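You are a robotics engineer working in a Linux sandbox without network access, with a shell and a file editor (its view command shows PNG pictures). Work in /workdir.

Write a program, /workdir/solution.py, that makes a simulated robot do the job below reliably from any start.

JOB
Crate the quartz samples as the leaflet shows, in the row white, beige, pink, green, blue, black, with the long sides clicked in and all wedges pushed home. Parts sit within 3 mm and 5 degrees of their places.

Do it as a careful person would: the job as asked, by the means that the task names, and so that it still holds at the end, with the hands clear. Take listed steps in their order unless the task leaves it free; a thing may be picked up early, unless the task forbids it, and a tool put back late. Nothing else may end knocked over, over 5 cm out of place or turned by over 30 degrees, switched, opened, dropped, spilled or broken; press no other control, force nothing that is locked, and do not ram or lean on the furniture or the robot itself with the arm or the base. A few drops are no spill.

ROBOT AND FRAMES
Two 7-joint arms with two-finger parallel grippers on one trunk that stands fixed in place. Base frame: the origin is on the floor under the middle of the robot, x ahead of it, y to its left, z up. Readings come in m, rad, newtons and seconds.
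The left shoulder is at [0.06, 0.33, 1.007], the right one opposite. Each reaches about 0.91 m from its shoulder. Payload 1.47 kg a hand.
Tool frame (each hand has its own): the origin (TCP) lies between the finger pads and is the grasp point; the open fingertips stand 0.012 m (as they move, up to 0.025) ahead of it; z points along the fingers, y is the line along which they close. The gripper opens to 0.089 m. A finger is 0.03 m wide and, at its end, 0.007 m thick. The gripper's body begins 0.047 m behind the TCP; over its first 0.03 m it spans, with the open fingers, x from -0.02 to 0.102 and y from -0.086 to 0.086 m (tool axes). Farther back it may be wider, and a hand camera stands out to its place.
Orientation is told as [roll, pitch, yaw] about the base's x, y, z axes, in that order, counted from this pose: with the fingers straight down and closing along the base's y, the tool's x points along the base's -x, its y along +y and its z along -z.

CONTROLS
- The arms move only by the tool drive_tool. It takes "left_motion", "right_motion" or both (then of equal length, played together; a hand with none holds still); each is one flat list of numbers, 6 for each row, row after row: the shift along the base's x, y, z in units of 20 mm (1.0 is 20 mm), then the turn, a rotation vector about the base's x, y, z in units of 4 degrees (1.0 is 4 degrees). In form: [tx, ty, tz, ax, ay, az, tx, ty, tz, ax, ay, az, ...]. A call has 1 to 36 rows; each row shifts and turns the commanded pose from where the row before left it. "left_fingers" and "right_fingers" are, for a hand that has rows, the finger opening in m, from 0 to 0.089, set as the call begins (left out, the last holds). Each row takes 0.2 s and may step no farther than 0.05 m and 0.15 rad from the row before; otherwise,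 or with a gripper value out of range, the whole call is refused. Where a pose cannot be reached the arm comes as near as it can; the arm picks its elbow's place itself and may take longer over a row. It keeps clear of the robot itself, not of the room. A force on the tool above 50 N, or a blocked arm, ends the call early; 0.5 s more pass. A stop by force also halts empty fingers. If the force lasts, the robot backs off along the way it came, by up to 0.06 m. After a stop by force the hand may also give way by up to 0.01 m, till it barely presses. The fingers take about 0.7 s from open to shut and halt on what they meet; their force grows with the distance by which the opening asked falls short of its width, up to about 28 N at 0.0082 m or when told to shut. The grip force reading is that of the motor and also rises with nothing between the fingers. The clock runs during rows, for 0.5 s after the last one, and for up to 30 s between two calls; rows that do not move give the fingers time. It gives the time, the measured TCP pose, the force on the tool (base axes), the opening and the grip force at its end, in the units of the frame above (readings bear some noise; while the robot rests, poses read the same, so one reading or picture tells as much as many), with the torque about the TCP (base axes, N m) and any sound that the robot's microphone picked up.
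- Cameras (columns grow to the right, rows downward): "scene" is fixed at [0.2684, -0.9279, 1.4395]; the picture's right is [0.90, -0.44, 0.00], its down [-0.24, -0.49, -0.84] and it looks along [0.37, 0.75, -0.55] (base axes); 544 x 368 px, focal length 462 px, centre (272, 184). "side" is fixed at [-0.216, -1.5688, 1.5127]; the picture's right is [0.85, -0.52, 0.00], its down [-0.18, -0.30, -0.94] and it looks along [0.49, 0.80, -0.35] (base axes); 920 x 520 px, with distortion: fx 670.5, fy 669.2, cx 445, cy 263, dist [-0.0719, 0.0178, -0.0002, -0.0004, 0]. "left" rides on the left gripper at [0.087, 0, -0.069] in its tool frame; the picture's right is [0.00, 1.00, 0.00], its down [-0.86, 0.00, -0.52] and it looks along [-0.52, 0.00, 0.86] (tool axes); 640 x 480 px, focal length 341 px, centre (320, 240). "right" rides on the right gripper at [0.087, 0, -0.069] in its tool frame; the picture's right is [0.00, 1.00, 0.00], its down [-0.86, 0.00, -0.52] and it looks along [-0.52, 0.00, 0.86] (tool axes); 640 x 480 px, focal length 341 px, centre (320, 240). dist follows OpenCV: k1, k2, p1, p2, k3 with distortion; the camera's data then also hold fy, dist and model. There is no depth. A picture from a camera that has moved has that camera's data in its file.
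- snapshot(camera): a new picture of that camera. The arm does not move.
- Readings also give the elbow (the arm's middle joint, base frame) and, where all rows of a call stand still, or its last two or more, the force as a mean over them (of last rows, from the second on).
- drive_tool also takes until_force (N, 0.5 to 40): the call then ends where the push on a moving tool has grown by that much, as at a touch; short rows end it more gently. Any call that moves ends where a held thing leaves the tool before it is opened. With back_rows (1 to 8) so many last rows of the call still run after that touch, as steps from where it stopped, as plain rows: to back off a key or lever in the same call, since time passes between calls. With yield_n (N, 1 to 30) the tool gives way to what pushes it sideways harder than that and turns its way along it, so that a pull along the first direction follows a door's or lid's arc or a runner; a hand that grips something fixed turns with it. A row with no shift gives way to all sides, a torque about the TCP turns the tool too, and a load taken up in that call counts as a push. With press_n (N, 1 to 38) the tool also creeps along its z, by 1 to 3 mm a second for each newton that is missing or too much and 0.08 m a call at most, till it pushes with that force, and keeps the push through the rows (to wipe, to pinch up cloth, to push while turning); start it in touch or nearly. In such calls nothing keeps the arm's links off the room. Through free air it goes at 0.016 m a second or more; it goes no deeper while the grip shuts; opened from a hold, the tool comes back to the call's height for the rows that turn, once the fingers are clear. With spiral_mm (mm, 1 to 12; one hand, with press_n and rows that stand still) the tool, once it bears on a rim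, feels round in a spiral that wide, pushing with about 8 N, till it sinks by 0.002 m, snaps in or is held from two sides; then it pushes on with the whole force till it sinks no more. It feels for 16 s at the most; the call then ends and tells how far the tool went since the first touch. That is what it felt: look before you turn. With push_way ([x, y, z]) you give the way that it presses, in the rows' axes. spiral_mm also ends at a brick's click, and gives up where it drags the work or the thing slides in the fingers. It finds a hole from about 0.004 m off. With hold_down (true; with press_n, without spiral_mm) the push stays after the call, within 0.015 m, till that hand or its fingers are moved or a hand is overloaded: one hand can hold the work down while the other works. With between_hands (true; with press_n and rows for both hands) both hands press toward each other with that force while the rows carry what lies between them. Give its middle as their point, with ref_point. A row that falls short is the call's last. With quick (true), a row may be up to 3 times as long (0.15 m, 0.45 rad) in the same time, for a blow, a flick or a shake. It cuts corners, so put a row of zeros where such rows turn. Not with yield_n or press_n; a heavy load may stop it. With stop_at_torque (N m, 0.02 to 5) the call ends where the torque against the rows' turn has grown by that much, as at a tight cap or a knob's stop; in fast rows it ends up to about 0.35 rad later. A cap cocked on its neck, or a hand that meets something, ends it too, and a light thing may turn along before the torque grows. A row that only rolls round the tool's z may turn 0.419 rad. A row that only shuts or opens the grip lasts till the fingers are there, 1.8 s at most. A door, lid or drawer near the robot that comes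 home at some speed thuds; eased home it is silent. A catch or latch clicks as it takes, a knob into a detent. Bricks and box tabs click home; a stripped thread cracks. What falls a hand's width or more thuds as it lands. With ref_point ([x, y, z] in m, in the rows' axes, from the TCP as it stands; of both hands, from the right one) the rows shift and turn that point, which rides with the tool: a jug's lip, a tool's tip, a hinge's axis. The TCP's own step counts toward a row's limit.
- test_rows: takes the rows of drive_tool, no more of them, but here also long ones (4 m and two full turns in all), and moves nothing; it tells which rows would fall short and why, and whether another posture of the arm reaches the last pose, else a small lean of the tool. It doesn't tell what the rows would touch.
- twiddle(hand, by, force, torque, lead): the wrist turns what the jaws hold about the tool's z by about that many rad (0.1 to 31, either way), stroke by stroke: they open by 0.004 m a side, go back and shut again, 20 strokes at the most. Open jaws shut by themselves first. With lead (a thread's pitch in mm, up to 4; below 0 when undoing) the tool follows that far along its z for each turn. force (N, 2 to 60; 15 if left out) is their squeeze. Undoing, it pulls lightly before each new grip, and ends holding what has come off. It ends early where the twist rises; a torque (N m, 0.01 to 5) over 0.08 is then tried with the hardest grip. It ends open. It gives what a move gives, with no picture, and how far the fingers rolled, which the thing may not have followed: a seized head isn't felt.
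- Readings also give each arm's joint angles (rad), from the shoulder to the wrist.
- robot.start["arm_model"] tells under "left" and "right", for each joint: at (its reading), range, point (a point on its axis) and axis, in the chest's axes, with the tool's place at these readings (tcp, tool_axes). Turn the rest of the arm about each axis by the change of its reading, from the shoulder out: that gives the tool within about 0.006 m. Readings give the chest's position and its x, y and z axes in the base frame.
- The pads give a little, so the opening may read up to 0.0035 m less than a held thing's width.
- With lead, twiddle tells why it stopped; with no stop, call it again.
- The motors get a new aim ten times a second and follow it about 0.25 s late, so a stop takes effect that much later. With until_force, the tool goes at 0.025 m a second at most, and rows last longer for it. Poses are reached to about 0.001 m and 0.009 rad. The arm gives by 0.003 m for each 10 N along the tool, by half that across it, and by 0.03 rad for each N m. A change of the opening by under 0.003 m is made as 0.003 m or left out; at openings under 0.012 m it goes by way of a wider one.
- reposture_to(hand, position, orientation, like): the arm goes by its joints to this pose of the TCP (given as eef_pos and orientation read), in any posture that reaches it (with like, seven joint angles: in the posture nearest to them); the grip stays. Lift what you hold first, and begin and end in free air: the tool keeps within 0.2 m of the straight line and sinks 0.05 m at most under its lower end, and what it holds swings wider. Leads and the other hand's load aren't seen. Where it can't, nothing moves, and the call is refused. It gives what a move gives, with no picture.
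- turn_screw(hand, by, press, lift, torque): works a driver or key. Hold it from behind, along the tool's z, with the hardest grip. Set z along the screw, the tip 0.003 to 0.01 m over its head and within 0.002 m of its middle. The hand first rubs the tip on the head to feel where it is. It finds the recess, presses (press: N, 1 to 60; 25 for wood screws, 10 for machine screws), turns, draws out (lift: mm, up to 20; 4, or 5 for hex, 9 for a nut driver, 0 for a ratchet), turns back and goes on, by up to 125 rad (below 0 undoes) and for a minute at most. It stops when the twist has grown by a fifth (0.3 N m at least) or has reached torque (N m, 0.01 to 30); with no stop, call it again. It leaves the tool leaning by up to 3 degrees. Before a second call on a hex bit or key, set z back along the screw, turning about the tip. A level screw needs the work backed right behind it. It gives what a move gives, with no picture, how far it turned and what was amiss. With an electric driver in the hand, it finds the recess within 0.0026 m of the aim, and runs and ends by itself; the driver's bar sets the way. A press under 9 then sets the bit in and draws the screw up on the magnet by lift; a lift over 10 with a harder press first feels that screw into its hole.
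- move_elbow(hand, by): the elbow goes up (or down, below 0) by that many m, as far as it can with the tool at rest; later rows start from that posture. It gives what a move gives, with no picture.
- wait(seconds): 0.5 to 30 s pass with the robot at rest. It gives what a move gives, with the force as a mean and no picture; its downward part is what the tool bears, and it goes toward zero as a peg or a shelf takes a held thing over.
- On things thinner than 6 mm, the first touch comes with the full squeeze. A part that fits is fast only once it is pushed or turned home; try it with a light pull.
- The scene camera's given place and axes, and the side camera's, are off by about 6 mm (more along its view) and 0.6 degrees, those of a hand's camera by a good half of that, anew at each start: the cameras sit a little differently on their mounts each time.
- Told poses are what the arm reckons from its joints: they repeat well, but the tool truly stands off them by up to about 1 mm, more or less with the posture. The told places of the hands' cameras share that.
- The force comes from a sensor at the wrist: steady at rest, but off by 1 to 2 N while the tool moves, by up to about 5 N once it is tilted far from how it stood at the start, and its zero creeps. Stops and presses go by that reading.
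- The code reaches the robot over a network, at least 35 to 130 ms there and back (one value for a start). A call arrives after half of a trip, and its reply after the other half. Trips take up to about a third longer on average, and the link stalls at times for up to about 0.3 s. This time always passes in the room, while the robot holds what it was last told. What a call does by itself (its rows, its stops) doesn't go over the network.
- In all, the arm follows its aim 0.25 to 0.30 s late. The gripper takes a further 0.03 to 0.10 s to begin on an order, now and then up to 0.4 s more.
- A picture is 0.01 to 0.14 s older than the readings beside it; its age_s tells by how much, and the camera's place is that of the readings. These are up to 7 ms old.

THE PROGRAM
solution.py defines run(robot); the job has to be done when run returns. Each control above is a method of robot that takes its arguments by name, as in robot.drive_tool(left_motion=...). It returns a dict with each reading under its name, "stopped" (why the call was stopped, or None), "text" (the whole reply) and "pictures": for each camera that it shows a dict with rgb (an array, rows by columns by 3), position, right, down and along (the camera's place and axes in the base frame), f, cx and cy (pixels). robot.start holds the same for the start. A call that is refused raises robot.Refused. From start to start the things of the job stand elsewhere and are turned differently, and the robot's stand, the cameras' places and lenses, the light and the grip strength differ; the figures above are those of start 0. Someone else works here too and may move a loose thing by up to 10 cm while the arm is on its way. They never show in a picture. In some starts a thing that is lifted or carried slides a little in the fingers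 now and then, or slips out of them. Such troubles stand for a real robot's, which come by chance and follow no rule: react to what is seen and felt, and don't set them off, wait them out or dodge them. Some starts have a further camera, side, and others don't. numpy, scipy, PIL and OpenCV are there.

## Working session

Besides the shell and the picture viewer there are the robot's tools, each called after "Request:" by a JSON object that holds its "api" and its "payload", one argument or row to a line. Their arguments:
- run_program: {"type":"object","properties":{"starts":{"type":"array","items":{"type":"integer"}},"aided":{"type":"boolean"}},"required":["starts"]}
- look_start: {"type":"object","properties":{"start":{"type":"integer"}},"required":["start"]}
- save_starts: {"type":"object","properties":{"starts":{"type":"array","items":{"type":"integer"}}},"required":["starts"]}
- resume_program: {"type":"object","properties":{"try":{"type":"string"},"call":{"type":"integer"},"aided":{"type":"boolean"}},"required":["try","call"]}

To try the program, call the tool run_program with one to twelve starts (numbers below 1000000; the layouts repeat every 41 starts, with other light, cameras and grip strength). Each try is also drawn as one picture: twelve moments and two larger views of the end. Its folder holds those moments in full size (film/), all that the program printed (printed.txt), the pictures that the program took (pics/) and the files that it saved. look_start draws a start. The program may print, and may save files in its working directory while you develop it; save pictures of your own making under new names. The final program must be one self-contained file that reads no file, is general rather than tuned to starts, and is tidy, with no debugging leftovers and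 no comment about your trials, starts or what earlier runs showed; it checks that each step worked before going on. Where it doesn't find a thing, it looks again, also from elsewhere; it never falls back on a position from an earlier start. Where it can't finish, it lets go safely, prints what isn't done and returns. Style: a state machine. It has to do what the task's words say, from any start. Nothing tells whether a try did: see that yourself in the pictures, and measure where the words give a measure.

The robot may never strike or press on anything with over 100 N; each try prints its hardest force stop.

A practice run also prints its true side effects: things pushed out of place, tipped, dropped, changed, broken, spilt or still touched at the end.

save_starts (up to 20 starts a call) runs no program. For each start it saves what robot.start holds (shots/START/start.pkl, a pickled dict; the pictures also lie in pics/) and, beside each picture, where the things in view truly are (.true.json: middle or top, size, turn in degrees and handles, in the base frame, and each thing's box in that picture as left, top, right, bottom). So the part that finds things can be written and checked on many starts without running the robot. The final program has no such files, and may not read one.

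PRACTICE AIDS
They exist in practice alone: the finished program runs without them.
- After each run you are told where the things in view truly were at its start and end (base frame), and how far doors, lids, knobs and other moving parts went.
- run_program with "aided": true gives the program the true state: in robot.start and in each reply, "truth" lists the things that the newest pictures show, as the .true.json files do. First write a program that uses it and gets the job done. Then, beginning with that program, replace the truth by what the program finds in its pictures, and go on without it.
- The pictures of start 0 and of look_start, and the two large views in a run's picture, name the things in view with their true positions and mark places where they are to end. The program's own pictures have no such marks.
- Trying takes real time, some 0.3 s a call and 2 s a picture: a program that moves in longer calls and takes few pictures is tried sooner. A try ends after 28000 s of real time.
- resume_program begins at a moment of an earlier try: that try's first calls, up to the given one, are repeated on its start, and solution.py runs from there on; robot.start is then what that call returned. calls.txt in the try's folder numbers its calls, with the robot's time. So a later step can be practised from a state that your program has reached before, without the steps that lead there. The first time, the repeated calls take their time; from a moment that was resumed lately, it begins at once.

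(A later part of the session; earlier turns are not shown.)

```bash
cd /workdir; cat src/f_plan.py src/g_rescue.py src/y_dev.py src/z_run.py
```

```text
# --------------------------------------------------------------------------
# Planning a grasp
# --------------------------------------------------------------------------

AWKWARD = 4.5              # a plan that costs more is better split in two


@dataclass(eq=False)
class Grip:
    pose: np.ndarray       # of the tool in the part's frame, once the fingers are shut
    width: float
    cost: float            # grows each time that a step with it fails
    nudge: np.ndarray      # how the fingers move the part as they shut
    span: float            # what the part takes up between the fingers before that
    seats: bool = False    # whether it serves to put the part into its seat


def grip_pose(place, top, floor, turn, width):
    """The tool, turned from straight down, with what its pads cover between floor and top centred over a place."""
    pose = np.eye(4)
    pose[:3, :3] = turn[:3, :3] @ HAND_DOWN
    tip, outside = tip_ahead(width), width / 2 + 0.007
    lowest = apply(pose, [(x, y, tip) for x in (-0.013, 0.013) for y in (-outside, outside)])[:, 2].min()
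    pad = apply(pose, [(x * MM, 0, tip - z * MM) for x in range(-13, 14, 2) for z in range(0, 38, 2)])
    covering = pad[pad[:, 2] <= max(lowest + top - floor, pad[:, 2].min())]
    return shifted(pose, np.r_[place - covering.mean(0)[:2], floor - lowest])


def shows_an_end(shape, pose):
    """Whether the camera of a hand at this pose has one of a shape's two ends in its picture."""
    ends = [(x, 0, shape.high[2]) for x in (shape.low[0], shape.high[0])]
    _, down, ahead = apply(inverse(pose @ CAMERA_IN_TOOL), ends).T
    return np.any(np.abs(down) < 0.67 * ahead)


@functools.cache
def upright_grips(kind, leans=(0,)):
    """Grips on a part's two faces, from its top, by which it can go into its seat."""
    grips, width = [], kind.thickness * MM
    for (along, top, floor, cost), tilt, yaw in itertools.product(kind.holds, range(-48, 49, 8), (0, 180)):
        turn = frame(rotvec=(0, tilt * DEG, 0)) @ spot(0, 0, 0, yaw)
        pose = grip_pose((along * MM, 0), top * MM, floor * MM, turn, width)
        if abs(tilt) <= kind.tilt and hand_boxes(width + 2 * MM).at(pose).clearance(kind.shape.boxes) > 0.9 * MM:
            cost += (tilt / 25) ** 2 + 1.5 * (kind is BATTEN and not shows_an_end(kind.shape, pose))
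            grips += [Grip(pose, width, cost + abs(lean), turned_about(8 * MM * UP, (lean * DEG, 0, 0)), width, True)
                      for lean in leans]
    return grips


@functools.cache
def fetching_grips(kind):
    """Grips that only have to bring an upright part nearer: slanting, off its middle, and turning it as they shut."""
    grips = []
    for (x, y, top, floor, heading, width, cost), tilt, lean, twist in itertools.product(
            FETCHING_HOLDS[kind], range(-60, 61, 10), (0, -12, 12, -24, 24), range(-45, 46, 15)):
        slope = abs(math.sin(lean * DEG))
        span = (width + 30 * abs(math.sin(twist * DEG))) / math.cos(twist * DEG) + (top - floor) * slope
        floor += (span + 10 - width) / 2 * slope
        turn = spot(0, 0, 0, heading) @ frame(rotvec=(lean * DEG, 0, 0)) @ frame(rotvec=(0, tilt * DEG, 0))
        for yaw in (0, 180) if top - floor > 4 + width * slope and span < 80 else ():
            pose = grip_pose((x * MM, y * MM), top * MM, floor * MM, turn @ spot(0, 0, 0, yaw), width * MM)
            grips.append(Grip(pose, width * MM, cost + (tilt / 45) ** 2 + (lean / 14) ** 2 + (twist / 28) ** 2,
                              turned_about(np.array([x, y, 0]) * MM, (0, 0, twist * DEG)), span * MM))
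    return grips


@functools.cache
def loose_grips(kind):
    """Grips from any side, for a part that has fallen; the deeper and the nearer to its middle, the better."""
    grips = []
    for pinch, rotvec in itertools.product(kind.pinches, Rotation.create_group("O").as_rotvec()):
        view = frame(rotvec=rotvec)
        (x0, x1), (y0, y1), (bottom, top) = np.sort(apply(view, np.reshape(pinch, (3, 2)).T).round(3), 0).T
        width, depths = (y1 - y0) * MM, {min(depth, top - bottom - 2) for depth in (6, 14, 28)}
        places = np.linspace(x0, x1, 2 * int((x1 - x0) / 36) + 3)
        for x, depth, tilt in itertools.product(places, depths, range(-60, 61, 20)) if width < 82 * MM else ():
            place, turn = np.array([x, (y0 + y1) / 2]) * MM, frame(rotvec=(0, tilt * DEG, 0))
            pose = inverse(view) @ grip_pose(place, top * MM, (top - depth) * MM, turn, width)
            if hand_boxes(round(width + 3 * MM, 4)).at(pose).clearance(kind.shape.boxes) > 1.2 * MM:
                lever = np.linalg.norm(apply(inverse(view), np.r_[place, top * MM])[[0, 2]] - kind.shape.middle[[0, 2]])
                cost = (lever / 0.06) ** 2 + 8 / depth + (tilt / 45) ** 2 + (x in (x0, x1))
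                grips.append(Grip(pose, width, cost, np.eye(4), width))
    return grips


def pushing_grips(part, way):
    """Poses of the shut fingers close behind a fallen part, from which they can push it one way."""
    grips, across = [], np.cross(UP, way)
    breadth = np.ptp(apply(part.pose, part.kind.shape.corners) @ across)
    slants = np.array([0, -20, 20, -40, 40]) * DEG
    for yaw, tilt, lean, rise, aside in itertools.product(range(0, 360, 90), slants, slants, (-2.5, 2), (0, -0.3, 0.3)):
        turn = frame(rotvec=(0, 0, math.atan2(way[1], way[0]) + yaw * DEG)) @ frame(rotvec=(lean, tilt, 0))
        x, y, z = part.middle + aside * breadth * across
        pose = grip_pose((x, y), z + 6 * MM, z + rise * MM, turn, 0)
        while (gap := hand_boxes(0).at(pose).clearance(part.boxes)) < 4.5 * MM:
            pose = shifted(pose, (gap - 5 * MM) * way)
        if gap < 6 * MM:
            cost = 1.6 * tilt ** 2 + 3 * lean ** 2 + (rise > 0) + 8 * abs(aside)
            grips.append(Grip(inverse(part.pose) @ pose, 0, cost, np.eye(4), 0))
    return grips


@dataclass
class Plan:
    arm: Arm
    part: Part
    grip: Grip
    cost: float
    opening: float = 0         # of the fingers as they come down
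    run_up: np.ndarray = None  # from the pick to where the hand starts to come in
    goal: np.ndarray = None    # the part's pose at the end
    entry: np.ndarray = None   # from there to where it waits before it goes in
    seat: Seat = None
    handing: bool = False      # the other hand takes the part at the goal

    @property
    def pick(self):
        return self.part.pose @ self.grip.nudge @ self.grip.pose


def lift_of(part, grip):
    """The two shifts that free a part once it is gripped, and raise it clear."""
    freeing = part.sunk * (part.pose @ grip.nudge)[:3, :3] @ part.way
    return freeing * MM, (freeing + part.kind.hover * UP) * MM


def strain(arm, pose):
    """How awkward a tool pose is for the arm; infinite if it is out of reach."""
    if not arm.reaches(pose):
        return np.inf
    return (max(arm.stretch(pose) - 0.58, 0) / 0.04) ** 2 + (max(abs(arm.roll(pose)) / DEG - 115, 0) / 40) ** 2


def least_gap(arm, width, start, shift, obstacles):
    """The least clearance of the hand while it shifts from a pose."""
    hand, shares = hand_boxes(round(width, 4)), np.linspace(0, 1, math.ceil(np.linalg.norm(shift) / 0.015) + 1)
    return min(arm.boxes(shifted(start, share * shift), hand).clearance(obstacles, 0.01) for share in shares)


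def way_out(arm, pose, width, obstacles):
    """The best straight shift by which an open hand leaves a pose, and its clearance."""
    best = (None, -np.inf)
    for length, way in itertools.product((0.06, 0.04), (-pose[:3, 2], UP)):
        if arm.reaches(shifted(pose, length * way)):
            gap = least_gap(arm, width, pose, length * way, obstacles)
            if gap > best[1] + MM:
                best = (length * way, gap)
    return best


def tightness(gap):
    return np.inf if gap < 0.4 * MM else 2 * max(1 - gap / 0.004, 0) ** 2


def has_room_to_turn(part, grip, obstacles):
    """Whether a part meets nothing as the fingers turn it on the bench."""
    if abs(yaw_of(grip.nudge)) < DEG:
        return True
    turned = part.kind.shape.boxes.at(shifted(part.pose @ grip.nudge, 3 * MM * UP))
    return turned.clearance(obstacles) > 2 * MM


def ways_to_take(arms, part, grips, obstacles):
    """Plans, as yet without a goal, to take hold of a part; each with a floor for the cost of those that follow."""
    options = []
    for arm, grip in itertools.product(arms, grips):
        pick = part.pose @ grip.nudge @ grip.pose
        cost = grip.cost + strain(arm, pick)
        if cost < np.inf:
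            options.append((cost + strain(arm, shifted(pick, lift_of(part, grip)[-1])) / 2, arm, grip, pick))
    in_the_way = Boxes.joined([obstacles, part.boxes]) if part.astray else obstacles
    for cost, arm, grip, pick in sorted(options, key=lambda option: option[0]):
        gaps = (least_gap(arm, width, pick, np.zeros(3), obstacles) for width in (grip.span + 0.006, grip.width))
        if has_room_to_turn(part, grip, obstacles) and all(gap > 0.4 * MM for gap in gaps):
            best = Plan(arm, part, grip, np.inf)
            for extra, penalty in ((0.024, 0), (0.016, 0.1), (0.01, 0.4), (0.006, 1), (0.003, 3)):
                if cost + penalty < best.cost:
                    opening = min(grip.span + extra, WIDE_OPEN)
                    run_up, gap = way_out(arm, pick, opening, in_the_way)
                    plan = Plan(arm, part, grip, cost + penalty + tightness(gap), opening, run_up)
                    best = min(best, plan, key=lambda plan: plan.cost)
            if best.cost < np.inf:
                yield cost, best


@dataclass
class Aim:
    """Where a part may go."""
    goals: list            # its poses there, the handiest first
    entry: np.ndarray
    obstacles: Boxes
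    cost: float = 0
    seat: Seat = None

    def finish(self, plan, bound=np.inf):
        """A plan completed by the easiest of the goals; None if none keeps its cost under the bound."""
        arm, grip, best = plan.arm, plan.grip, None
        if not self.goals or (self.seat and not grip.seats) or (self.goals[0] @ grip.pose)[2, 2] > -math.cos(FULL_LEAN):
            return None
        places = [goal @ grip.pose for goal in self.goals]
        by_rank = 1 / len(places) if len(places) > 2 else 0
        costs = [strain(arm, place) + strain(arm, shifted(place, self.entry)) / 2 + rank * by_rank
                 for rank, place in enumerate(places)]
        for index in np.argsort(costs):
            cost = plan.cost + self.cost + costs[index]
            if cost < bound:
                cost += tightness(least_gap(arm, grip.width, places[index], self.entry, self.obstacles))
            if cost < bound:
                cost += tightness(way_out(arm, places[index], grip.width + 0.005, self.obstacles)[1]) / 2
            if cost < bound:
                best, bound = replace(plan, cost=cost, goal=self.goals[index], entry=self.entry, seat=self.seat), cost
        return best


def easiest(takings, aims):
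    """The plan that costs least of all that join a way to take a part to one of the aims; None if none does."""
    best, bound = None, np.inf
    for aim in aims:
        for floor, taking in takings:
            if floor + aim.cost >= bound:
                break
            plan = aim.finish(taking, bound) if taking.cost + aim.cost < bound else None
            if plan:
                best, bound = plan, plan.cost
    return best


def endings(arm, part, aims):
    """Plans by which an arm could bring a part to one of the aims, one for each upright grip, the easiest first."""
    plans = [easiest([(0, Plan(arm, part, grip, grip.cost))], aims) for grip in upright_grips(part.kind)]
    return sorted(filter(None, plans), key=lambda plan: plan.cost)


def aim_at_seat(scene, part, seat):
    return Aim(seat.poses(scene.crate), seat.entry(scene.crate), scene.obstacles(part), seat=seat)


def plan_seating(scene, arms, part, seat):
    """The easiest way to take a part straight to a seat, or None."""
    aim = aim_at_seat(scene, part, seat)
    return easiest(ways_to_take(arms, part, upright_grips(part.kind, part.kind.leans), aim.obstacles), [aim])


def match_up(scene, arms, parts, seats):
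    """Plans that give as many of the seats as can be a part each, in the order of the seats."""
    plans = [[plan_seating(scene, arms, part, seat) for part in parts] for seat in seats]
    costs = np.array([[plan.cost if plan else 1000 for plan in row] for row in plans]).reshape(len(seats), len(parts))
    return [plans[row][column] for row, column in zip(*linear_sum_assignment(costs)) if plans[row][column]]


def free_spots(scene, later, part, rest):
    """Poses on the bench, resting as given, with room round them now and later; the handiest first."""
    now, later = scene.things(part), replace(later, leaflet=None).things(part)
    hand, spots = Boxes.of([(-60, 60, -70, 70, 60, 300)]), []
    for x, y, yaw in itertools.product(range(-170, 131, 30), range(-480, 521, 25), range(0, 360, 45)):
        place = spot(x, y, BENCH_Z, yaw)
        if apply(place @ rest, part.kind.shape.corners)[:, 0].min() > -190 * MM:
            room = part.kind.shape.boxes.at(scene.station @ place @ rest).clearance(now, 0.04)
            if room > 0.018 and hand.at(scene.station @ place).clearance(later) > 0:
                spots.append((0.1 * np.hypot(x + 40, y) * MM - room, scene.station @ place @ rest))
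    return [pose for _, pose in sorted(spots, key=lambda entry: entry[0])]


def plan_fetching(scene, later, arms, part, seat):
    """A way to move an upright part to a spot from which it can later go to its seat with ease, or None."""
    later = replace(later, parts=[other for other in later.parts if other is not part])
    ends = [plan for arm in arms for plan in endings(arm, part, [aim_at_seat(later, part, seat)])]
    ends = [plan for plan in ends if plan.cost < min(other.cost for other in ends) + 3]
    spots = [pose for pose in free_spots(scene, later, part, np.eye(4))
             if any(strain(plan.arm, pose @ plan.grip.pose) < 1 for plan in ends)]
    obstacles, plans = scene.obstacles(part), []
    for _ in range(6):
        takings = ways_to_take(arms, part, fetching_grips(part.kind), obstacles)
        plan = spots and easiest(takings, [Aim(spots, part.kind.hover * MM * UP, obstacles)])
        if not plan:
            break
        onward = plan_seating(later, arms, replace(part, pose=plan.goal), seat)
        if onward:
            plans.append(replace(plan, cost=plan.cost + onward.cost))
            if onward.cost < AWKWARD / 2:
                break
        spots = [pose for pose in spots if np.linalg.norm(offset_from(plan.goal, pose) * np.repeat([1, 0.2], 3)) > 0.1]
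    return min(plans, key=lambda plan: plan.cost, default=None)


# --------------------------------------------------------------------------
# Planning for a part that has fallen
# --------------------------------------------------------------------------

HANDS_APART = 0.008        # the least gap between the two hands


def aim_at_bench(scene, part, rest, cost):
    spots = free_spots(scene, scene, part, rest)
    return Aim(spots[::len(spots) // 90 + 1], part.kind.hover * MM * UP, scene.obstacles(part), cost)


def upright_aims(scene, part, seats):
    """Where a part can go upright: to one of the seats, or else to a free stand or spot to wait there."""
    aims = [aim_at_seat(scene, part, seat) for seat in seats]
    if part.kind not in STANDS_OF:
        return aims + [aim_at_bench(scene, part, np.eye(4), 3)]
    goals = [scene.station @ stand @ spot(0, 0, 0, yaw) for stand in STANDS_OF[part.kind] for yaw in (0, 180)]
    goals = [goal for goal in goals if is_room_for(replace(part, pose=goal), scene, part)]
    return aims + [Aim(goals, (STAND_DEPTH + part.kind.hover) * MM * UP, scene.obstacles(part), 3)]


class Meeting:
    """The aim of holding a part out, so that the other hand can take it by an upright grip."""
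    PLACES = list(itertools.product((0.4, 0.48), (0, -0.1, 0.1), (0.1, 0.15, 0.2, 0.26), (0, -30, 30, -60, 60)))
    cost = 3

    def __init__(self, scene, arms, part, aims):
        self.part, self.obstacles, self.bench = part, scene.obstacles(part), scene.bench
        self.endings = {arm: endings(arm, part, aims) for arm in arms}

    def finish(self, plan, bound=np.inf):
        """A plan completed by a pose for the meeting; None if none keeps its cost under the bound."""
        giver, grasp, best = plan.arm, plan.grip.pose, None
        for ending in self.endings[giver.partner]:
            grip, cost = ending.grip.pose, plan.cost + self.cost + ending.cost / 2
            if cost < bound and grasp[:3, 2] @ grip[:3, 2] > -0.45 and self.hands_fit(plan.grip, ending.grip):
                place_cost, pose = self.place((plan, ending), bound - cost)
                if pose is not None:
                    bound = cost + place_cost
                    best = replace(plan, cost=bound, goal=pose, entry=np.zeros(3), handing=True)
        return best

    @staticmethod
    def hands_fit(*grips):
        """Whether either hand can come to the part and leave it while the other holds it."""
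        return all(hand_boxes(round(min(own.width + 0.016, WIDE_OPEN), 3)).at(own.pose @ frame((0, 0, -back)))
                   .clearance(hand_boxes(round(other.width, 3)).at(other.pose)) > HANDS_APART + 4 * MM
                   for back in (0, 0.03, 0.06) for own, other in (grips, grips[::-1]))

    def place(self, plans, bound):
        """Cost and pose of the easiest and lowest place where both hands come down on the part from their own sides."""
        grasp, grip = (plan.grip.pose for plan in plans)
        up = -unit(grasp[:3, 2] + grip[:3, 2])
        left = plans[0].arm.side * (apply(grasp, -WRIST_BEHIND * UP) - apply(grip, -WRIST_BEHIND * UP))
        ahead = unit(np.cross(left, up))
        between = frame((grasp[:3, 3] + grip[:3, 3]) / 2)
        between[:3, :3] = np.c_[ahead, np.cross(up, ahead), up]
        options = []
        for x, y, height, yaw in self.PLACES:
            pose = frame((x, y, self.bench + height), (0, 0, yaw * DEG)) @ inverse(between)
            cost = 6 * height + abs(yaw) / 60
            for plan in plans:
                tool = pose @ plan.grip.pose
                cost += strain(plan.arm, tool) + (max(40 - plan.arm.bend(tool) / DEG, 0) / 12) ** 2
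            if cost < bound:
                options.append((cost, pose))
        for cost, pose in sorted(options, key=lambda option: option[0]):
            giving, taking = (plan.arm.boxes(pose @ plan.grip.pose, hand_boxes(plan.grip.width)) for plan in plans)
            whole = Boxes.joined([giving, taking, self.part.kind.shape.boxes.at(pose)])
            if whole.clearance(self.obstacles, 0.04) > 0.03 and giving.clearance(taking) > HANDS_APART:
                return cost, pose
        return np.inf, None


def ways_on(scene, arms, part, seats):
    """All the aims for a part in a hand: upright at once or by way of the other hand, or else laid on a free spot."""
    aims = upright_aims(scene, part, seats)
    lying = [aim_at_bench(scene, part, rest, 11 - 3 * rest[2, 2])
             for rest in part.kind.resting_poses() if rest[2, 2] < 0.5]
    return aims + [Meeting(scene, arms, part, aims)] + lying


def grips_from_above(part):
    """The grips on a fallen part, as it lies, that lean no more than a hand can."""
    grips = upright_grips(part.kind) + loose_grips(part.kind)
    return [grip for grip in grips if part.pose[2, :3] @ grip.pose[:3, 2] < -math.cos(FULL_LEAN)]


def plan_rescue(scene, arms, part, seats):
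    """The easiest way to take up a fallen part and bring it on, or None."""
    takings = list(ways_to_take(arms, part, grips_from_above(part), scene.obstacles(part)))
    return takings and easiest(takings, ways_on(scene, arms, part, seats)) or None


def settled(part, floor):
    """The part as it will lie once it is free of what it leans on."""
    up = max((part.pose[:3, :3] @ rest[2, :3] for rest in part.kind.resting_poses()), key=lambda up: up[2])
    turn = unit(np.cross(up, UP)) * math.acos(min(up[2], 1))
    pose = part.kind.grounded(frame(rotvec=turn) @ part.pose)
    return replace(part, pose=shifted(pose, (*part.middle[:2], floor)), sunk=0)


def shoves(scene, part, way):
    """The lengths, in steps of a centimetre, by which a part can be pushed one way without meeting anything."""
    obstacles = scene.obstacles(part)
    for length in np.arange(0.01, 0.2, 0.01):
        near_edge = way[0] < 0 and part.middle[0] + length * way[0] < scene.at(-195, 0, 0)[0]
        if near_edge or part.boxes.at(frame(length * way + 4 * MM * UP)).clearance(obstacles) < -0.06 * length:
            return
        yield length


def plan_shoving(scene, arms, part):
    """A push that brings a part to where it is easier to grip, or None; never twice quite the same."""
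    things, obstacles, lying = scene.things(part), scene.obstacles(part), settled(part, scene.bench)
    grips, plans = grips_from_above(lying), []

    def drawback(shift):
        moved = replace(lying, pose=shifted(lying.pose, shift))
        takings = [plan.cost for _, plan in itertools.islice(ways_to_take(arms, moved, grips, obstacles), 6)]
        far = max(min(np.linalg.norm((moved.middle - arm.shoulder)[:2]) for arm in arms) - 0.62, 0)
        return (np.mean((takings + [12] * 6)[:6]) + 60 * far - 100 * moved.boxes.clearance(things)
                + 0.03 / np.linalg.norm(shift) + Router.random.uniform(0, 1))

    x, y, _ = part.pose[:3, np.abs(part.pose[2, :3]).argmin()]
    for heading in math.atan2(y, x) + np.arange(12) * np.pi / 6:
        way = np.array([math.cos(heading), math.sin(heading), 0])
        lengths = list(shoves(scene, part, way))[::-3]
        takings = lengths and list(ways_to_take(arms, part, pushing_grips(part, way), obstacles))
        aims = [Aim([shifted(part.pose, length * way)], -length * way, obstacles, drawback(length * way))
                for length in lengths if takings]
        plans.append(easiest(takings, aims))
    return min(filter(None, plans), key=lambda plan: plan.cost, default=None)
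import pickle, time, base64, copy, zlib
np.set_printoptions(precision=2, suppress=True, linewidth=200)
LOG=None
_print=print
def print(*a,**k):
    t=' '.join(map(str,a))
    if LOG: LOG.write(t+'\n'); LOG.flush()
    if t.startswith(('Trouble','Not done','The samples','Traceback','DROP','STOP','   ^')) or (t.startswith('==') and 'astray' in t) or (t.startswith('STOCK') and 'True' in t): _print(t[:130] if not t.startswith('Traceback') else t)
class Spy:
    def __init__(s, robot, first=0):
        s.robot=robot; s.start=robot.start; s.Refused=robot.Refused; s.n=first; s.truth=robot.start.get('truth',[]); s.t0=time.time(); s.log=LOG
    def __getattr__(s, name):
        if name.startswith('__') or name=='robot': raise AttributeError(name)
        f=getattr(s.robot,name)
        def call(**kw):
            r=f(**kw); s.n+=1
            if 'truth' in r: s.truth=r['truth']
            if name=='drive_tool':
                h='left' if 'left_motion' in kw else 'right'
                opts=' '.join(f'{k.split("_")[-1]}={np.round(v,4)}' for k,v in kw.items() if not k.endswith('motion'))
                extra=dict.fromkeys(l.split('; the commanded')[0].replace('the force on the tool changed by as much as was asked','FORCE').replace(' hand)',')') for l in r['text'].split('\n') if not l.startswith(('left_','right_','clock','chest')) and 'joints allow' not in l and 'stops so far' not in l)
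                line=f"   #{s.n} t={r['clock']:.0f} {h[0]}{len(kw[h+'_motion'])//6} {opts} {np.round(np.array(r[h+'_eef_pos'])*1000,1)} F={r[h+'_force']} w={r[h+'_grip_width']*1000:.1f} "+' | '.join(extra).replace('stopped in ','').replace(f'({h})','')
                s.log.write(line+f" g={r[h+'_grasp_force']} T={r[h+'_torque']} J={np.round(np.array(r[h+'_joint angles'])/DEG).astype(int)}\n")
                if any('FORCE' not in e for e in extra): print(line)
            elif name in('reposture_to','move_elbow'): s.log.write(f"   #{s.n} t={r['clock']} {name} pos={np.array(r[kw['hand']+'_eef_pos'])*1000} {kw['hand']} J={np.round(np.array(r[kw['hand']+'_joint angles'])/DEG).astype(int)} {r['stopped']}\n")
            elif name!='snapshot': print(f"   #{s.n} {name} {kw if name!='test_rows' else r['text']}")
            return r
        return call
def mmdeg(v): return np.array(v)/np.repeat([MM,DEG],3)
def draw(pic,items,obst=None,k=2):
    im=cv2.resize(np.ascontiguousarray(pic.rgb[...,::-1]),None,fx=k,fy=k,interpolation=cv2.INTER_CUBIC)
    for it in items:
        shape,pose=it[:2]; col=it[2] if len(it)>2 else (0,255,0)
        idx=visible_edges(pic,shape,pose,obst or Boxes.of([]))
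        if len(idx):
            px,n=edge_lines(pic,shape,pose,idx)
            for p,nn in zip(px,n):
                t=np.array([nn[1],-nn[0]])*1.5; a=((p+0.5)*k-0.5+t)*16; b=((p+0.5)*k-0.5-t)*16
                cv2.line(im,tuple(a.astype(int)),tuple(b.astype(int)),col,1,cv2.LINE_AA,4)
    return im
def part_from_truth(t):
    c=np.array(t['centre']); n=t['name']; yaw=t['yaw']*DEG
    if 'wedge' in n:
        p=frame(c,(0,0,yaw+np.pi/2))@frame((-0.015,0,-0.010)); return Part(WEDGE,p)
    if 'batten' in n: return Part(BATTEN,frame(c,(0,0,yaw))@frame((0,0,-0.0075)))
    if 'lid' in n: return Part(LID,frame(c,(0,0,yaw))@frame((0,0,-0.0135)))

class Pk(pickle.Pickler):
    def persistent_id(s,o):
        if isinstance(o,Kind): return 'K'+o.name
        if isinstance(o,Spy): return 'robot'
class Upk(pickle.Unpickler):
    def persistent_load(s,i): return s.robot if i=='robot' else {k.name:k for k in (COMB,SAMPLE,SIDE,END,BATTEN,LID,WEDGE)}[i[1:]]
    def find_class(s,m,n): return globals()[n] if n in ('Arm','Scene','Part','Seat','Plan','Grip','Boxes') else super().find_class(m,n)
def freeze(o):
    import sys,types,io
    m=types.ModuleType('devmod'); sys.modules['devmod']=m
    for c in (Arm,Scene,Part,Seat,Plan,Grip,Boxes): c.__module__='devmod'; setattr(m,c.__name__,c)
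    f=io.BytesIO(); Pk(f).dump(o); return f.getvalue()
def thaw(b,robot):
    import io
    u=Upk(io.BytesIO(b)); u.robot=robot; return u.load()
def desc(pl):
    g=pl.grip; z=g.pose[:3,2]
    return f"{pl.seat or ('HAND ' if pl.handing else 'SHOVE ' if not g.width else '')+'fetch '+pl.part.kind.name}{' fetch-astray w%.0f'%(g.width*1000) if pl.part.astray else ''}: {pl.arm.name} tilt{np.degrees(np.arctan2(z[0],-z[2])):.0f} lean{np.degrees(np.arcsin(np.clip(z[1],-1,1))):.0f} tw{yaw_of(g.nudge)/DEG:.0f} x{g.pose[0,3]*1000:.0f} z{g.pose[2,3]*1000:.0f} open{pl.opening*1000:.0f} cost{pl.cost:.1f}"
class DevJob(Job):
    STATES='get_ready calibrate survey clear_the_way choose approach grip carry put_away rescue hand_over shove put_down lower click_in push_in release check search recover inspect finish'.split()
    def __init__(s,robot):
        super().__init__(robot)
        for n in dir(Job):
            if n in s.STATES or n in getattr(Job,'MORE',()): setattr(s,n,s.wrap(n,getattr(s,n)))
    def wrap(s,n,f):
        def g():
            if n=='approach': s.robot.doing=desc(s.plan).split(':')[0]; print(f'== #{s.robot.n}',desc(s.plan))
            else: print('--',n,s.robot.n)
            if n not in('get_ready','calibrate','survey'):
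                d={k:v for k,v in s.__dict__.items() if not callable(v) and k not in('robot','pictures')}
                s.robot.states.setdefault(s.robot.n,(n,freeze(d)))
            if n=='search' and s.last_seen is None and s.seats[0].part and globals().get('STOP_LOST'): print('STOP: lost'); return None
            if n=='clear_the_way':
                for p in s.scene.parts:
                    if p.kind in FETCHING_HOLDS: print('     ',p.kind.name,np.round(p.pose[:3,3]*1000),round(yaw_of(p.pose)/DEG))
                print('     ',[p.colour for p in s.scene.parts if p.colour],'station',s.scene.station[:3,3]*1000)
            return f()
        g.__name__=n
        return g
    def debug(s,tag,pictures,part,guess,fit):
        print(f'   fit {tag}',mmdeg(offset_from(guess,fit.pose)).round(1),f'share {fit.share:.2f} n {fit.count} doubt',mmdeg(fit.doubt).round(1), *(['crate-station',mmdeg(offset_from(s.scene.station,fit.pose))[[0,1,2,5]].round(1)] if part is None else []))
        if part is not None:
            cv2.imwrite(f'ov_{s.robot.n:03d}.jpg',draw(pictures[0],[(part.kind.shape,fit.pose)]+[(BASE,s.scene.crate,(255,0,0))],Boxes.joined([s.scene.solids(part).grown(-0.0003)])),[1,80])
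def dev_run(robot,state=None,cls=None,first=None):
    global LOG; LOG=open('log.txt','w')
    spy=Spy(robot); spy.states={}; job=(cls or DevJob)(spy); st=None
    if state:
        spy.n,name,b=pickle.loads(zlib.decompress(base64.b64decode(state)))
        job.__dict__.update(thaw(b,spy))
        for a in job.arms:
            if not hasattr(a,'offset'): a.offset=a.bias+np.array({'left':[1.48,0.33,0.09],'right':[0.58,0.85,-0.09]}[a.name])*MM
        for a in job.arms: a.snapped=getattr(a,'snapped',False); a.read(robot.start); a.parking=Arm(robot,a.name).parking if 'arm_model' in robot.start else tool_pose([0.55, a.side * 0.56, 1.07, 0, -0.05, np.pi + a.side * 0.4])
        job.arms[0].partner,job.arms[1].partner=job.arms[1],job.arms[0]
        for a in job.arms: a.held_width=getattr(a,'held_width',a.width)
        st=getattr(job,first or name)
    try: job.run(st)
    finally: pickle.dump(spy.states,open('states.pkl','wb')); print('real',time.time()-spy.t0)
def run(robot):
    dev_run(robot,globals().get('STATE'),first=globals().get('FIRST'))
```

Request:
{"api": "run_program", "payload": {
  "starts": [306,325]
}}

```text
start 306: the program ran to its end; ended at 1369 s after 514 calls; force stops 0; side effects: none; picture: runs/040_start306/film.png
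truly, at the start (base frame, m): notched comb middle [0.5, -0.031, 0.766], turned -89.0 degrees; short crate end middle [0.562, 0.28, 0.798], turned 0.0 degrees; padded batten middle [0.876, 0.055, 0.747], turned -32.0 degrees; notched comb middle [0.544, -0.03, 0.766], turned -90.0 degrees; short crate end middle [0.738, 0.28, 0.798], turned 0.0 degrees; padded batten middle [0.631, 0.21, 0.747], turned 3.0 degrees; white quartz sample middle [0.675, -0.245, 0.786], turned -90.0 degrees; beige quartz sample middle [0.525, -0.245, 0.786], turned -90.0 degrees; pink quartz sample middle [0.775, -0.245, 0.786], turned -90.0 degrees; green quartz sample middle [0.575, -0.245, 0.786], turned -90.0 degrees; blue quartz sample middle [0.725, -0.245, 0.786], turned -90.0 degrees; black quartz sample middle [0.625, -0.245, 0.786], turned -90.0 degrees; slotted crate lid middle [0.646, -0.499, 0.753], turned -9.0 degrees; red crate wedge middle [0.662, 0.158, 0.75], turned -115.0 degrees; red crate wedge middle [0.741, 0.158, 0.75], turned -89.0 degrees; red crate wedge middle [0.576, 0.152, 0.75], turned 128.0 degrees
truly, at the end (base frame, m): notched comb middle [0.701, -0.03, 0.785], turned 90.0 degrees; short crate end middle [0.675, 0.075, 0.828], turned 0.0 degrees; padded batten middle [0.649, -0.031, 0.872], turned 90.0 degrees; notched comb middle [0.649, -0.03, 0.785], turned -90.0 degrees; short crate end middle [0.675, -0.134, 0.828], turned 0.0 degrees; padded batten middle [0.701, -0.03, 0.872], turned -90.0 degrees; white quartz sample middle [0.676, 0.053, 0.824], turned 180.0 degrees; beige quartz sample middle [0.676, 0.019, 0.824], turned 179.0 degrees; pink quartz sample middle [0.676, -0.014, 0.824], turned 180.0 degrees; green quartz sample middle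 [0.677, -0.047, 0.824], turned 180.0 degrees; blue quartz sample middle [0.676, -0.08, 0.824], turned 180.0 degrees; black quartz sample middle [0.676, -0.113, 0.824], turned 0.0 degrees; slotted crate lid middle [0.676, -0.029, 0.894], turned 90.0 degrees; red crate wedge middle [0.621, 0.025, 0.899], turned -90.0 degrees; red crate wedge middle [0.729, 0.026, 0.899], turned 90.0 degrees; red crate wedge middle [0.729, -0.085, 0.899], turned 90.0 degrees
Trouble in grip: the comb has left the fingers
   ^ 72
Trouble in carry: stopped on the way: stopped in row 6 (right hand): the held thing left the tool; the commanded pose is now the m
   ^ 331
Trouble in carry: stopped on the way: stopped in row 15 (left hand): the held thing left the tool; the commanded pose is now the m
   ^ 395
STOCK wedge True 0 [565.1 145.2 748.7] [ 0.  1. -0.]
== #412 HAND fetch wedge fetch-astray w10: left tilt21 lean-90 tw0 x41 z5 open34 cost5.8
== #426 near right wedge fetch-astray w18: right tilt8 lean0 tw0 x-9 z28 open42 cost0.5
The samples are crated.

start 325: the program ran to its end; ended at 1030 s after 415 calls; force stops 0; side effects: none; picture: runs/040_start325/film.png
truly, at the start (base frame, m): notched comb middle [0.5, -0.03, 0.766], turned -90.0 degrees; short crate end middle [0.562, 0.28, 0.798], turned 0.0 degrees; padded batten middle [0.778, 0.239, 0.747], turned 2.0 degrees; notched comb middle [0.544, -0.03, 0.766], turned -90.0 degrees; short crate end middle [0.738, 0.28, 0.798], turned 0.0 degrees; padded batten middle [0.849, 0.175, 0.747], turned 15.0 degrees; white quartz sample middle [0.675, -0.245, 0.786], turned -90.0 degrees; beige quartz sample middle [0.525, -0.245, 0.786], turned -90.0 degrees; pink quartz sample middle [0.775, -0.245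, 0.786], turned -90.0 degrees; green quartz sample middle [0.575, -0.245, 0.786], turned -90.0 degrees; blue quartz sample middle [0.725, -0.245, 0.786], turned -90.0 degrees; black quartz sample middle [0.625, -0.245, 0.786], turned -90.0 degrees; slotted crate lid middle [0.624, -0.481, 0.753], turned 163.0 degrees; red crate wedge middle [0.86, 0.015, 0.75], turned -39.0 degrees; red crate wedge middle [0.502, 0.158, 0.75], turned -51.0 degrees; red crate wedge middle [0.526, 0.222, 0.75], turned -42.0 degrees
truly, at the end (base frame, m): notched comb middle [0.649, -0.03, 0.785], turned -90.0 degrees; short crate end middle [0.675, 0.075, 0.828], turned 0.0 degrees; padded batten middle [0.649, -0.031, 0.872], turned -90.0 degrees; notched comb middle [0.701, -0.029, 0.785], turned -90.0 degrees; short crate end middle [0.675, -0.135, 0.828], turned 0.0 degrees; padded batten middle [0.701, -0.03, 0.872], turned -90.0 degrees; white quartz sample middle [0.676, 0.054, 0.824], turned -180.0 degrees; beige quartz sample middle [0.675, 0.02, 0.824], turned -180.0 degrees; pink quartz sample middle [0.676, -0.012, 0.824], turned -180.0 degrees; green quartz sample middle [0.675, -0.045, 0.824], turned -180.0 degrees; blue quartz sample middle [0.676, -0.079, 0.824], turned -180.0 degrees; black quartz sample middle [0.675, -0.111, 0.824], turned 1.0 degrees; slotted crate lid middle [0.675, -0.029, 0.894], turned -90.0 degrees; red crate wedge middle [0.729, 0.025, 0.899], turned 90.0 degrees; red crate wedge middle [0.621, -0.084, 0.899], turned -90.0 degrees; red crate wedge middle [0.621, 0.026, 0.899], turned -90.0 degrees
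Trouble in grip: the fingers met something on their way to the wedge
   ^ 308
The samples are crated.
```

View /workdir/runs/040_start306/film.png

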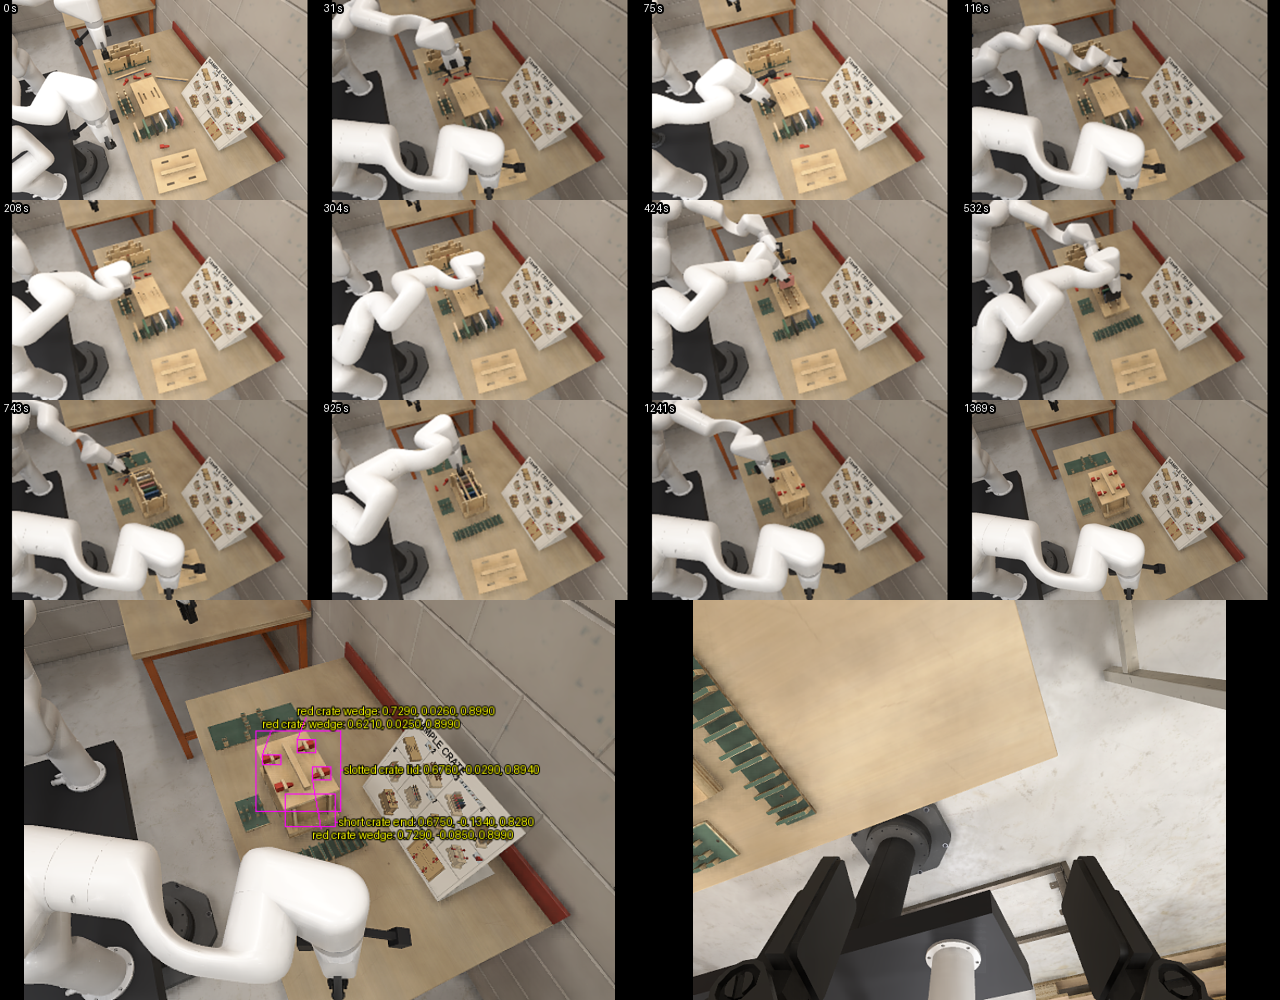

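```bash
cd /workdir; cp -r src src_040; grep -n "Trouble\|^==\|STOCK" runs/040_start306/log.txt | head -70; echo; grep -n -B12 -A25 "Trouble" runs/040_start325/log.txt | cut -c1-200
```

```text
52:== #37 fetch batten: left tilt-50 lean0 tw0 x49 z33 open36 cost5.9
70:STOCK batten False 0 [626.2 440.7 747.3] [0. 0. 1.]
81:== #50 fetch wedge: right tilt-10 lean0 tw0 x3 z34 open42 cost3.7
101:STOCK wedge False 0 [506.3 131.2 749.8] [0. 0. 1.]
113:== #65 far comb: right tilt16 lean0 tw0 x-3 z48 open33 cost1.1
123:Trouble in grip: the comb has left the fingers
141:STOCK comb False 22 [543.6 -26.9 766.4] [-0.  0.  1.]
153:== #89 far comb: right tilt-16 lean0 tw0 x3 z48 open33 cost1.1
179:== #103 near comb: right tilt0 lean0 tw0 x-0 z45 open33 cost0.1
204:== #116 white sample: right tilt16 lean0 tw0 x-2 z73 open36 cost0.8
229:== #129 beige sample: right tilt16 lean0 tw0 x-3 z80 open36 cost0.8
254:== #142 pink sample: right tilt24 lean0 tw0 x-4 z81 open36 cost5.9
284:== #158 green sample: right tilt8 lean0 tw0 x-1 z72 open36 cost0.2
309:== #171 blue sample: right tilt8 lean0 tw0 x-1 z72 open36 cost0.4
339:== #187 black sample: right tilt0 lean0 tw0 x-0 z70 open36 cost0.1
369:== #203 far long side: left tilt40 lean0 tw0 x-8 z127 open33 cost5.3
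417:== #228 near long side: left tilt16 lean0 tw0 x6 z127 open33 cost0.7
460:== #250 right end: left tilt32 lean0 tw0 x-7 z117 open33 cost3.2
491:== #267 left end: left tilt8 lean0 tw0 x-2 z115 open33 cost1.1
517:== #281 far batten: left tilt32 lean0 tw0 x-6 z30 open28 cost3.4
548:== #298 near batten: left tilt16 lean0 tw0 x-4 z30 open36 cost1.1
584:== #322 lid: right tilt-16 lean0 tw0 x4 z38 open41 cost0.9
597:Trouble in carry: stopped on the way: stopped in row 6 (right hand): the held thing left the tool; the commanded pose is now the measured one
615:STOCK lid False 0 [ 646.7 -500.4  753.3] [0. 0. 1.]
625:== #354 lid: right tilt-24 lean0 tw0 x5 z39 open41 cost1.0
649:== #366 far right wedge: right tilt-24 lean0 tw0 x-5 z30 open34 cost2.8
683:== #386 far left wedge: left tilt-32 lean0 tw0 x-1 z36 open42 cost3.1
696:Trouble in carry: stopped on the way: stopped in row 15 (left hand): the held thing left the tool; the commanded pose is now the measured one
714:STOCK wedge True 0 [565.1 145.2 748.7] [ 0.  1. -0.]
716:== #412 HAND fetch wedge fetch-astray w10: left tilt21 lean-90 tw0 x41 z5 open34 cost5.8
738:== #426 near right wedge fetch-astray w18: right tilt8 lean0 tw0 x-9 z28 open42 cost0.5
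783:== #456 near left wedge: left tilt8 lean0 tw0 x-9 z28 open42 cost0.7
811:== #472 fetch wedge: left tilt30 lean0 tw0 x-6 z35 open42 cost4.4
828:STOCK wedge False 0 [516.6 126.9 749.8] [0. 0. 1.]
831:== #484 far left wedge: left tilt-32 lean0 tw0 x-4 z36 open42 cost3.5

540-   fit part [-0.4 -0.  -0.3  0.   0.2 -0. ] share 0.69 n 127 doubt [0.2 0.1 0.2 0.1 0.2 0.1]
541--- choose 300
542-== #300 far right wedge: right tilt-24 lean0 tw0 x-5 z30 open28 cost2.8
543-   #301 t=751 r19  [ 482.  -277.9  824.1] F=[-0.5, -0.2, -0.2] w=22.4  g=0.2 T=[0.03, -0.07, -0.03] J=[ -14    9   11  133   31   47 -123]
544-   #302 t=752 r2 fingers=0.028 [ 482.  -277.9  824.2] F=[-0.5, -0.3, -0.2] w=27.7  g=0.0 T=[0.04, -0.08, -0.03] J=[ -14    9   11  133   31   47 -123]
545-   fit part [ 0.1 -0.1 -0.3  0.  -0.   0.7] share 0.81 n 54 doubt [0.3 0.1 0.6 0.5 0.4 0.4]
546--- grip 303
547-   #304 t=754 r3  [ 481.9 -269.   805.6] F=[-0.6, 0.2, -0.3] w=27.7  g=0.0 T=[-0.02, -0.08, -0.03] J=[ -13   11   12  134   32   44 -124]
548-   #305 t=756 r8 force=4 [ 479.2 -256.5  773.7] F=[-1.8, 0.5, -0.1] w=27.2 row 8 : FORCE g=0.0 T=[0.04, -0.04, -0.02] J=[ -12   16   13  135   34   38 -126]
549-   #306 t=757 r1  [ 480.6 -256.7  775.1] F=[-0.5, 0.0, -0.3] w=27.7  g=0.1 T=[0.01, -0.07, -0.03] J=[ -12   16   13  134   34   38 -126]
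550-   #307 t=758 r3 fingers=0.028 [ 480.2 -256.5  774.9] F=[-0.7, 0.1, -0.3] w=27.7  g=0.1 T=[0.0, -0.09, -0.03] J=[ -12   16   13  134   34   38 -126]
551-   #308 t=760 r6  [ 481.9 -278.7  824.8] F=[-0.4, 0.0, -0.5] w=27.7  g=0.1 T=[0.02, -0.06, -0.03] J=[ -14    9   11  133   31   47 -124]
552:Trouble in grip: the fingers met something on their way to the wedge
553-
554-   ^ 308
555--- recover 308
556--- search 308
557-   #309 t=763 r13  [ 542.5 -157.4  949.1] F=[-0.6, -0.2, -0.3] w=27.7  g=0.0 T=[0.0, -0.08, 0.03] J=[ 16  32  16  76 -21 100 -83]
558-   #310 t=765 r2 fingers=0.089 [ 542.4 -157.4  949.1] F=[-0.6, 0.0, -0.3] w=88.8  g=0.1 T=[-0.02, -0.08, 0.04] J=[ 16  32  16  76 -21 100 -83]
559-   #312 t=771 r23  [ 444.4 -278.4  925.5] F=[-0.7, 0.3, -0.3] w=88.8  g=0.0 T=[-0.06, -0.12, -0.01] J=[  3 -21   4 149   3  40  -2]
560-   #314 t=775 r17  [ 502.7 -379.   962. ] F=[-0.8, 0.1, -0.5] w=88.8  g=0.1 T=[0.0, -0.11, -0.03] J=[ -8   2  -8 116  21  73  40]
561-   #316 t=779 r16  [ 561.5 -363.   955. ] F=[-0.7, -0.1, -0.3] w=88.8  g=0.0 T=[0.03, -0.08, -0.03] J=[ -2  29 -12  79  19  99 121]
562-   #318 t=784 r23  [ 552.  -560.  1068.6] F=[-0.6, -0.1, -0.3] w=88.8  g=0.1 T=[0.0, -0.09, 0.0] J=[-19  11  -8  87   3  80  -4]
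563-   #319 t=792 l35  [ 434.1 -224.4  977. ] F=[0.2, 0.6, -0.1] w=17.9  g=0.1 T=[-0.08, 0.03, 0.0] J=[  35   33   29   77  -19   62 -133]
564-   #320 t=794 l2 fingers=0.089 [ 434.1 -224.3  977.1] F=[0.1, 0.8, 0.0] w=88.8  g=0.0 T=[-0.11, 0.02, -0.01] J=[  35   33   29   77  -19   62 -133]
565-   #322 t=799 l24  [ 438.  -209.9  912.8] F=[0.1, 0.8, -0.1] w=88.8  g=0.1 T=[-0.1, 0.01, -0.03] J=[ 51  25   5 103  -4  29   2]
566-   fit crate [ 0.5 -0.1  0.7  0.  -0.  -0.2] share 0.60 n 955 doubt [0.1 0.1 0.1 0.  0.  0.1] crate-station [ 0.8 -0.2  1.  -0.2]
567--- inspect 323
568-   #324 t=805 l25  [ 550.8  561.2 1069.1] F=[0.2, 0.6, -0.2] w=88.8  g=0.0 T=[-0.09, 0.03, -0.01] J=[  4  12 -34  88   9  79  -8]
569-   #325 t=811 r26  [ 636.2  -44.  1083.8] F=[-0.6, -0.2, -0.6] w=88.8  g=0.0 T=[0.03, -0.11, 0.0] J=[  11   27   23   67  -11   76 -102]
570-   #327 t=816 r20  [ 612.1  -60.7 1015.3] F=[-0.5, 0.0, -0.4] w=88.8  g=0.1 T=[0.0, -0.1, -0.01] J=[ 16  10  11 105  -2  41   1]
571-   #329 t=822 r24  [ 637.   -49.8 1085.8] F=[-0.5, -0.2, -0.6] w=88.8  g=0.0 T=[0.03, -0.1, 0.0] J=[ 30  25  -6  68   3  76 142]
572-   fit crate [-0.9  0.4 -1.   0.  -0.   0.2] share 0.58 n 1486 doubt [0.  0.1 0.1 0.  0.  0. ] crate-station [-0.1  0.2 -0.  -0. ]
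573-   fit part [-0.3  0.3 -0.4  0.1  0.2  0.1] share 0.69 n 624 doubt [0.1 0.1 0.1 0.1 0.1 0. ]
574--- choose 330
575-== #330 far right wedge: right tilt-24 lean0 tw0 x-2 z36 open28 cost3.0
576-   #331 t=842 r36 fingers=0.028 [ 483.9 -279.2  831. ] F=[-0.8, 0.0, -0.5] w=28.0  g=0.0 T=[0.01, -0.11, -0.04] J=[  -5    8    1  132   32   49 -124]
577-   #332 t=843 r2 fingers=0.028 [ 484.  -279.   831.1] F=[-0.6, 0.1, -0.5] w=28.0  g=0.1 T=[0.01, -0.09, -0.03] J=[  -5    8    1  132   32   49 -124]
```

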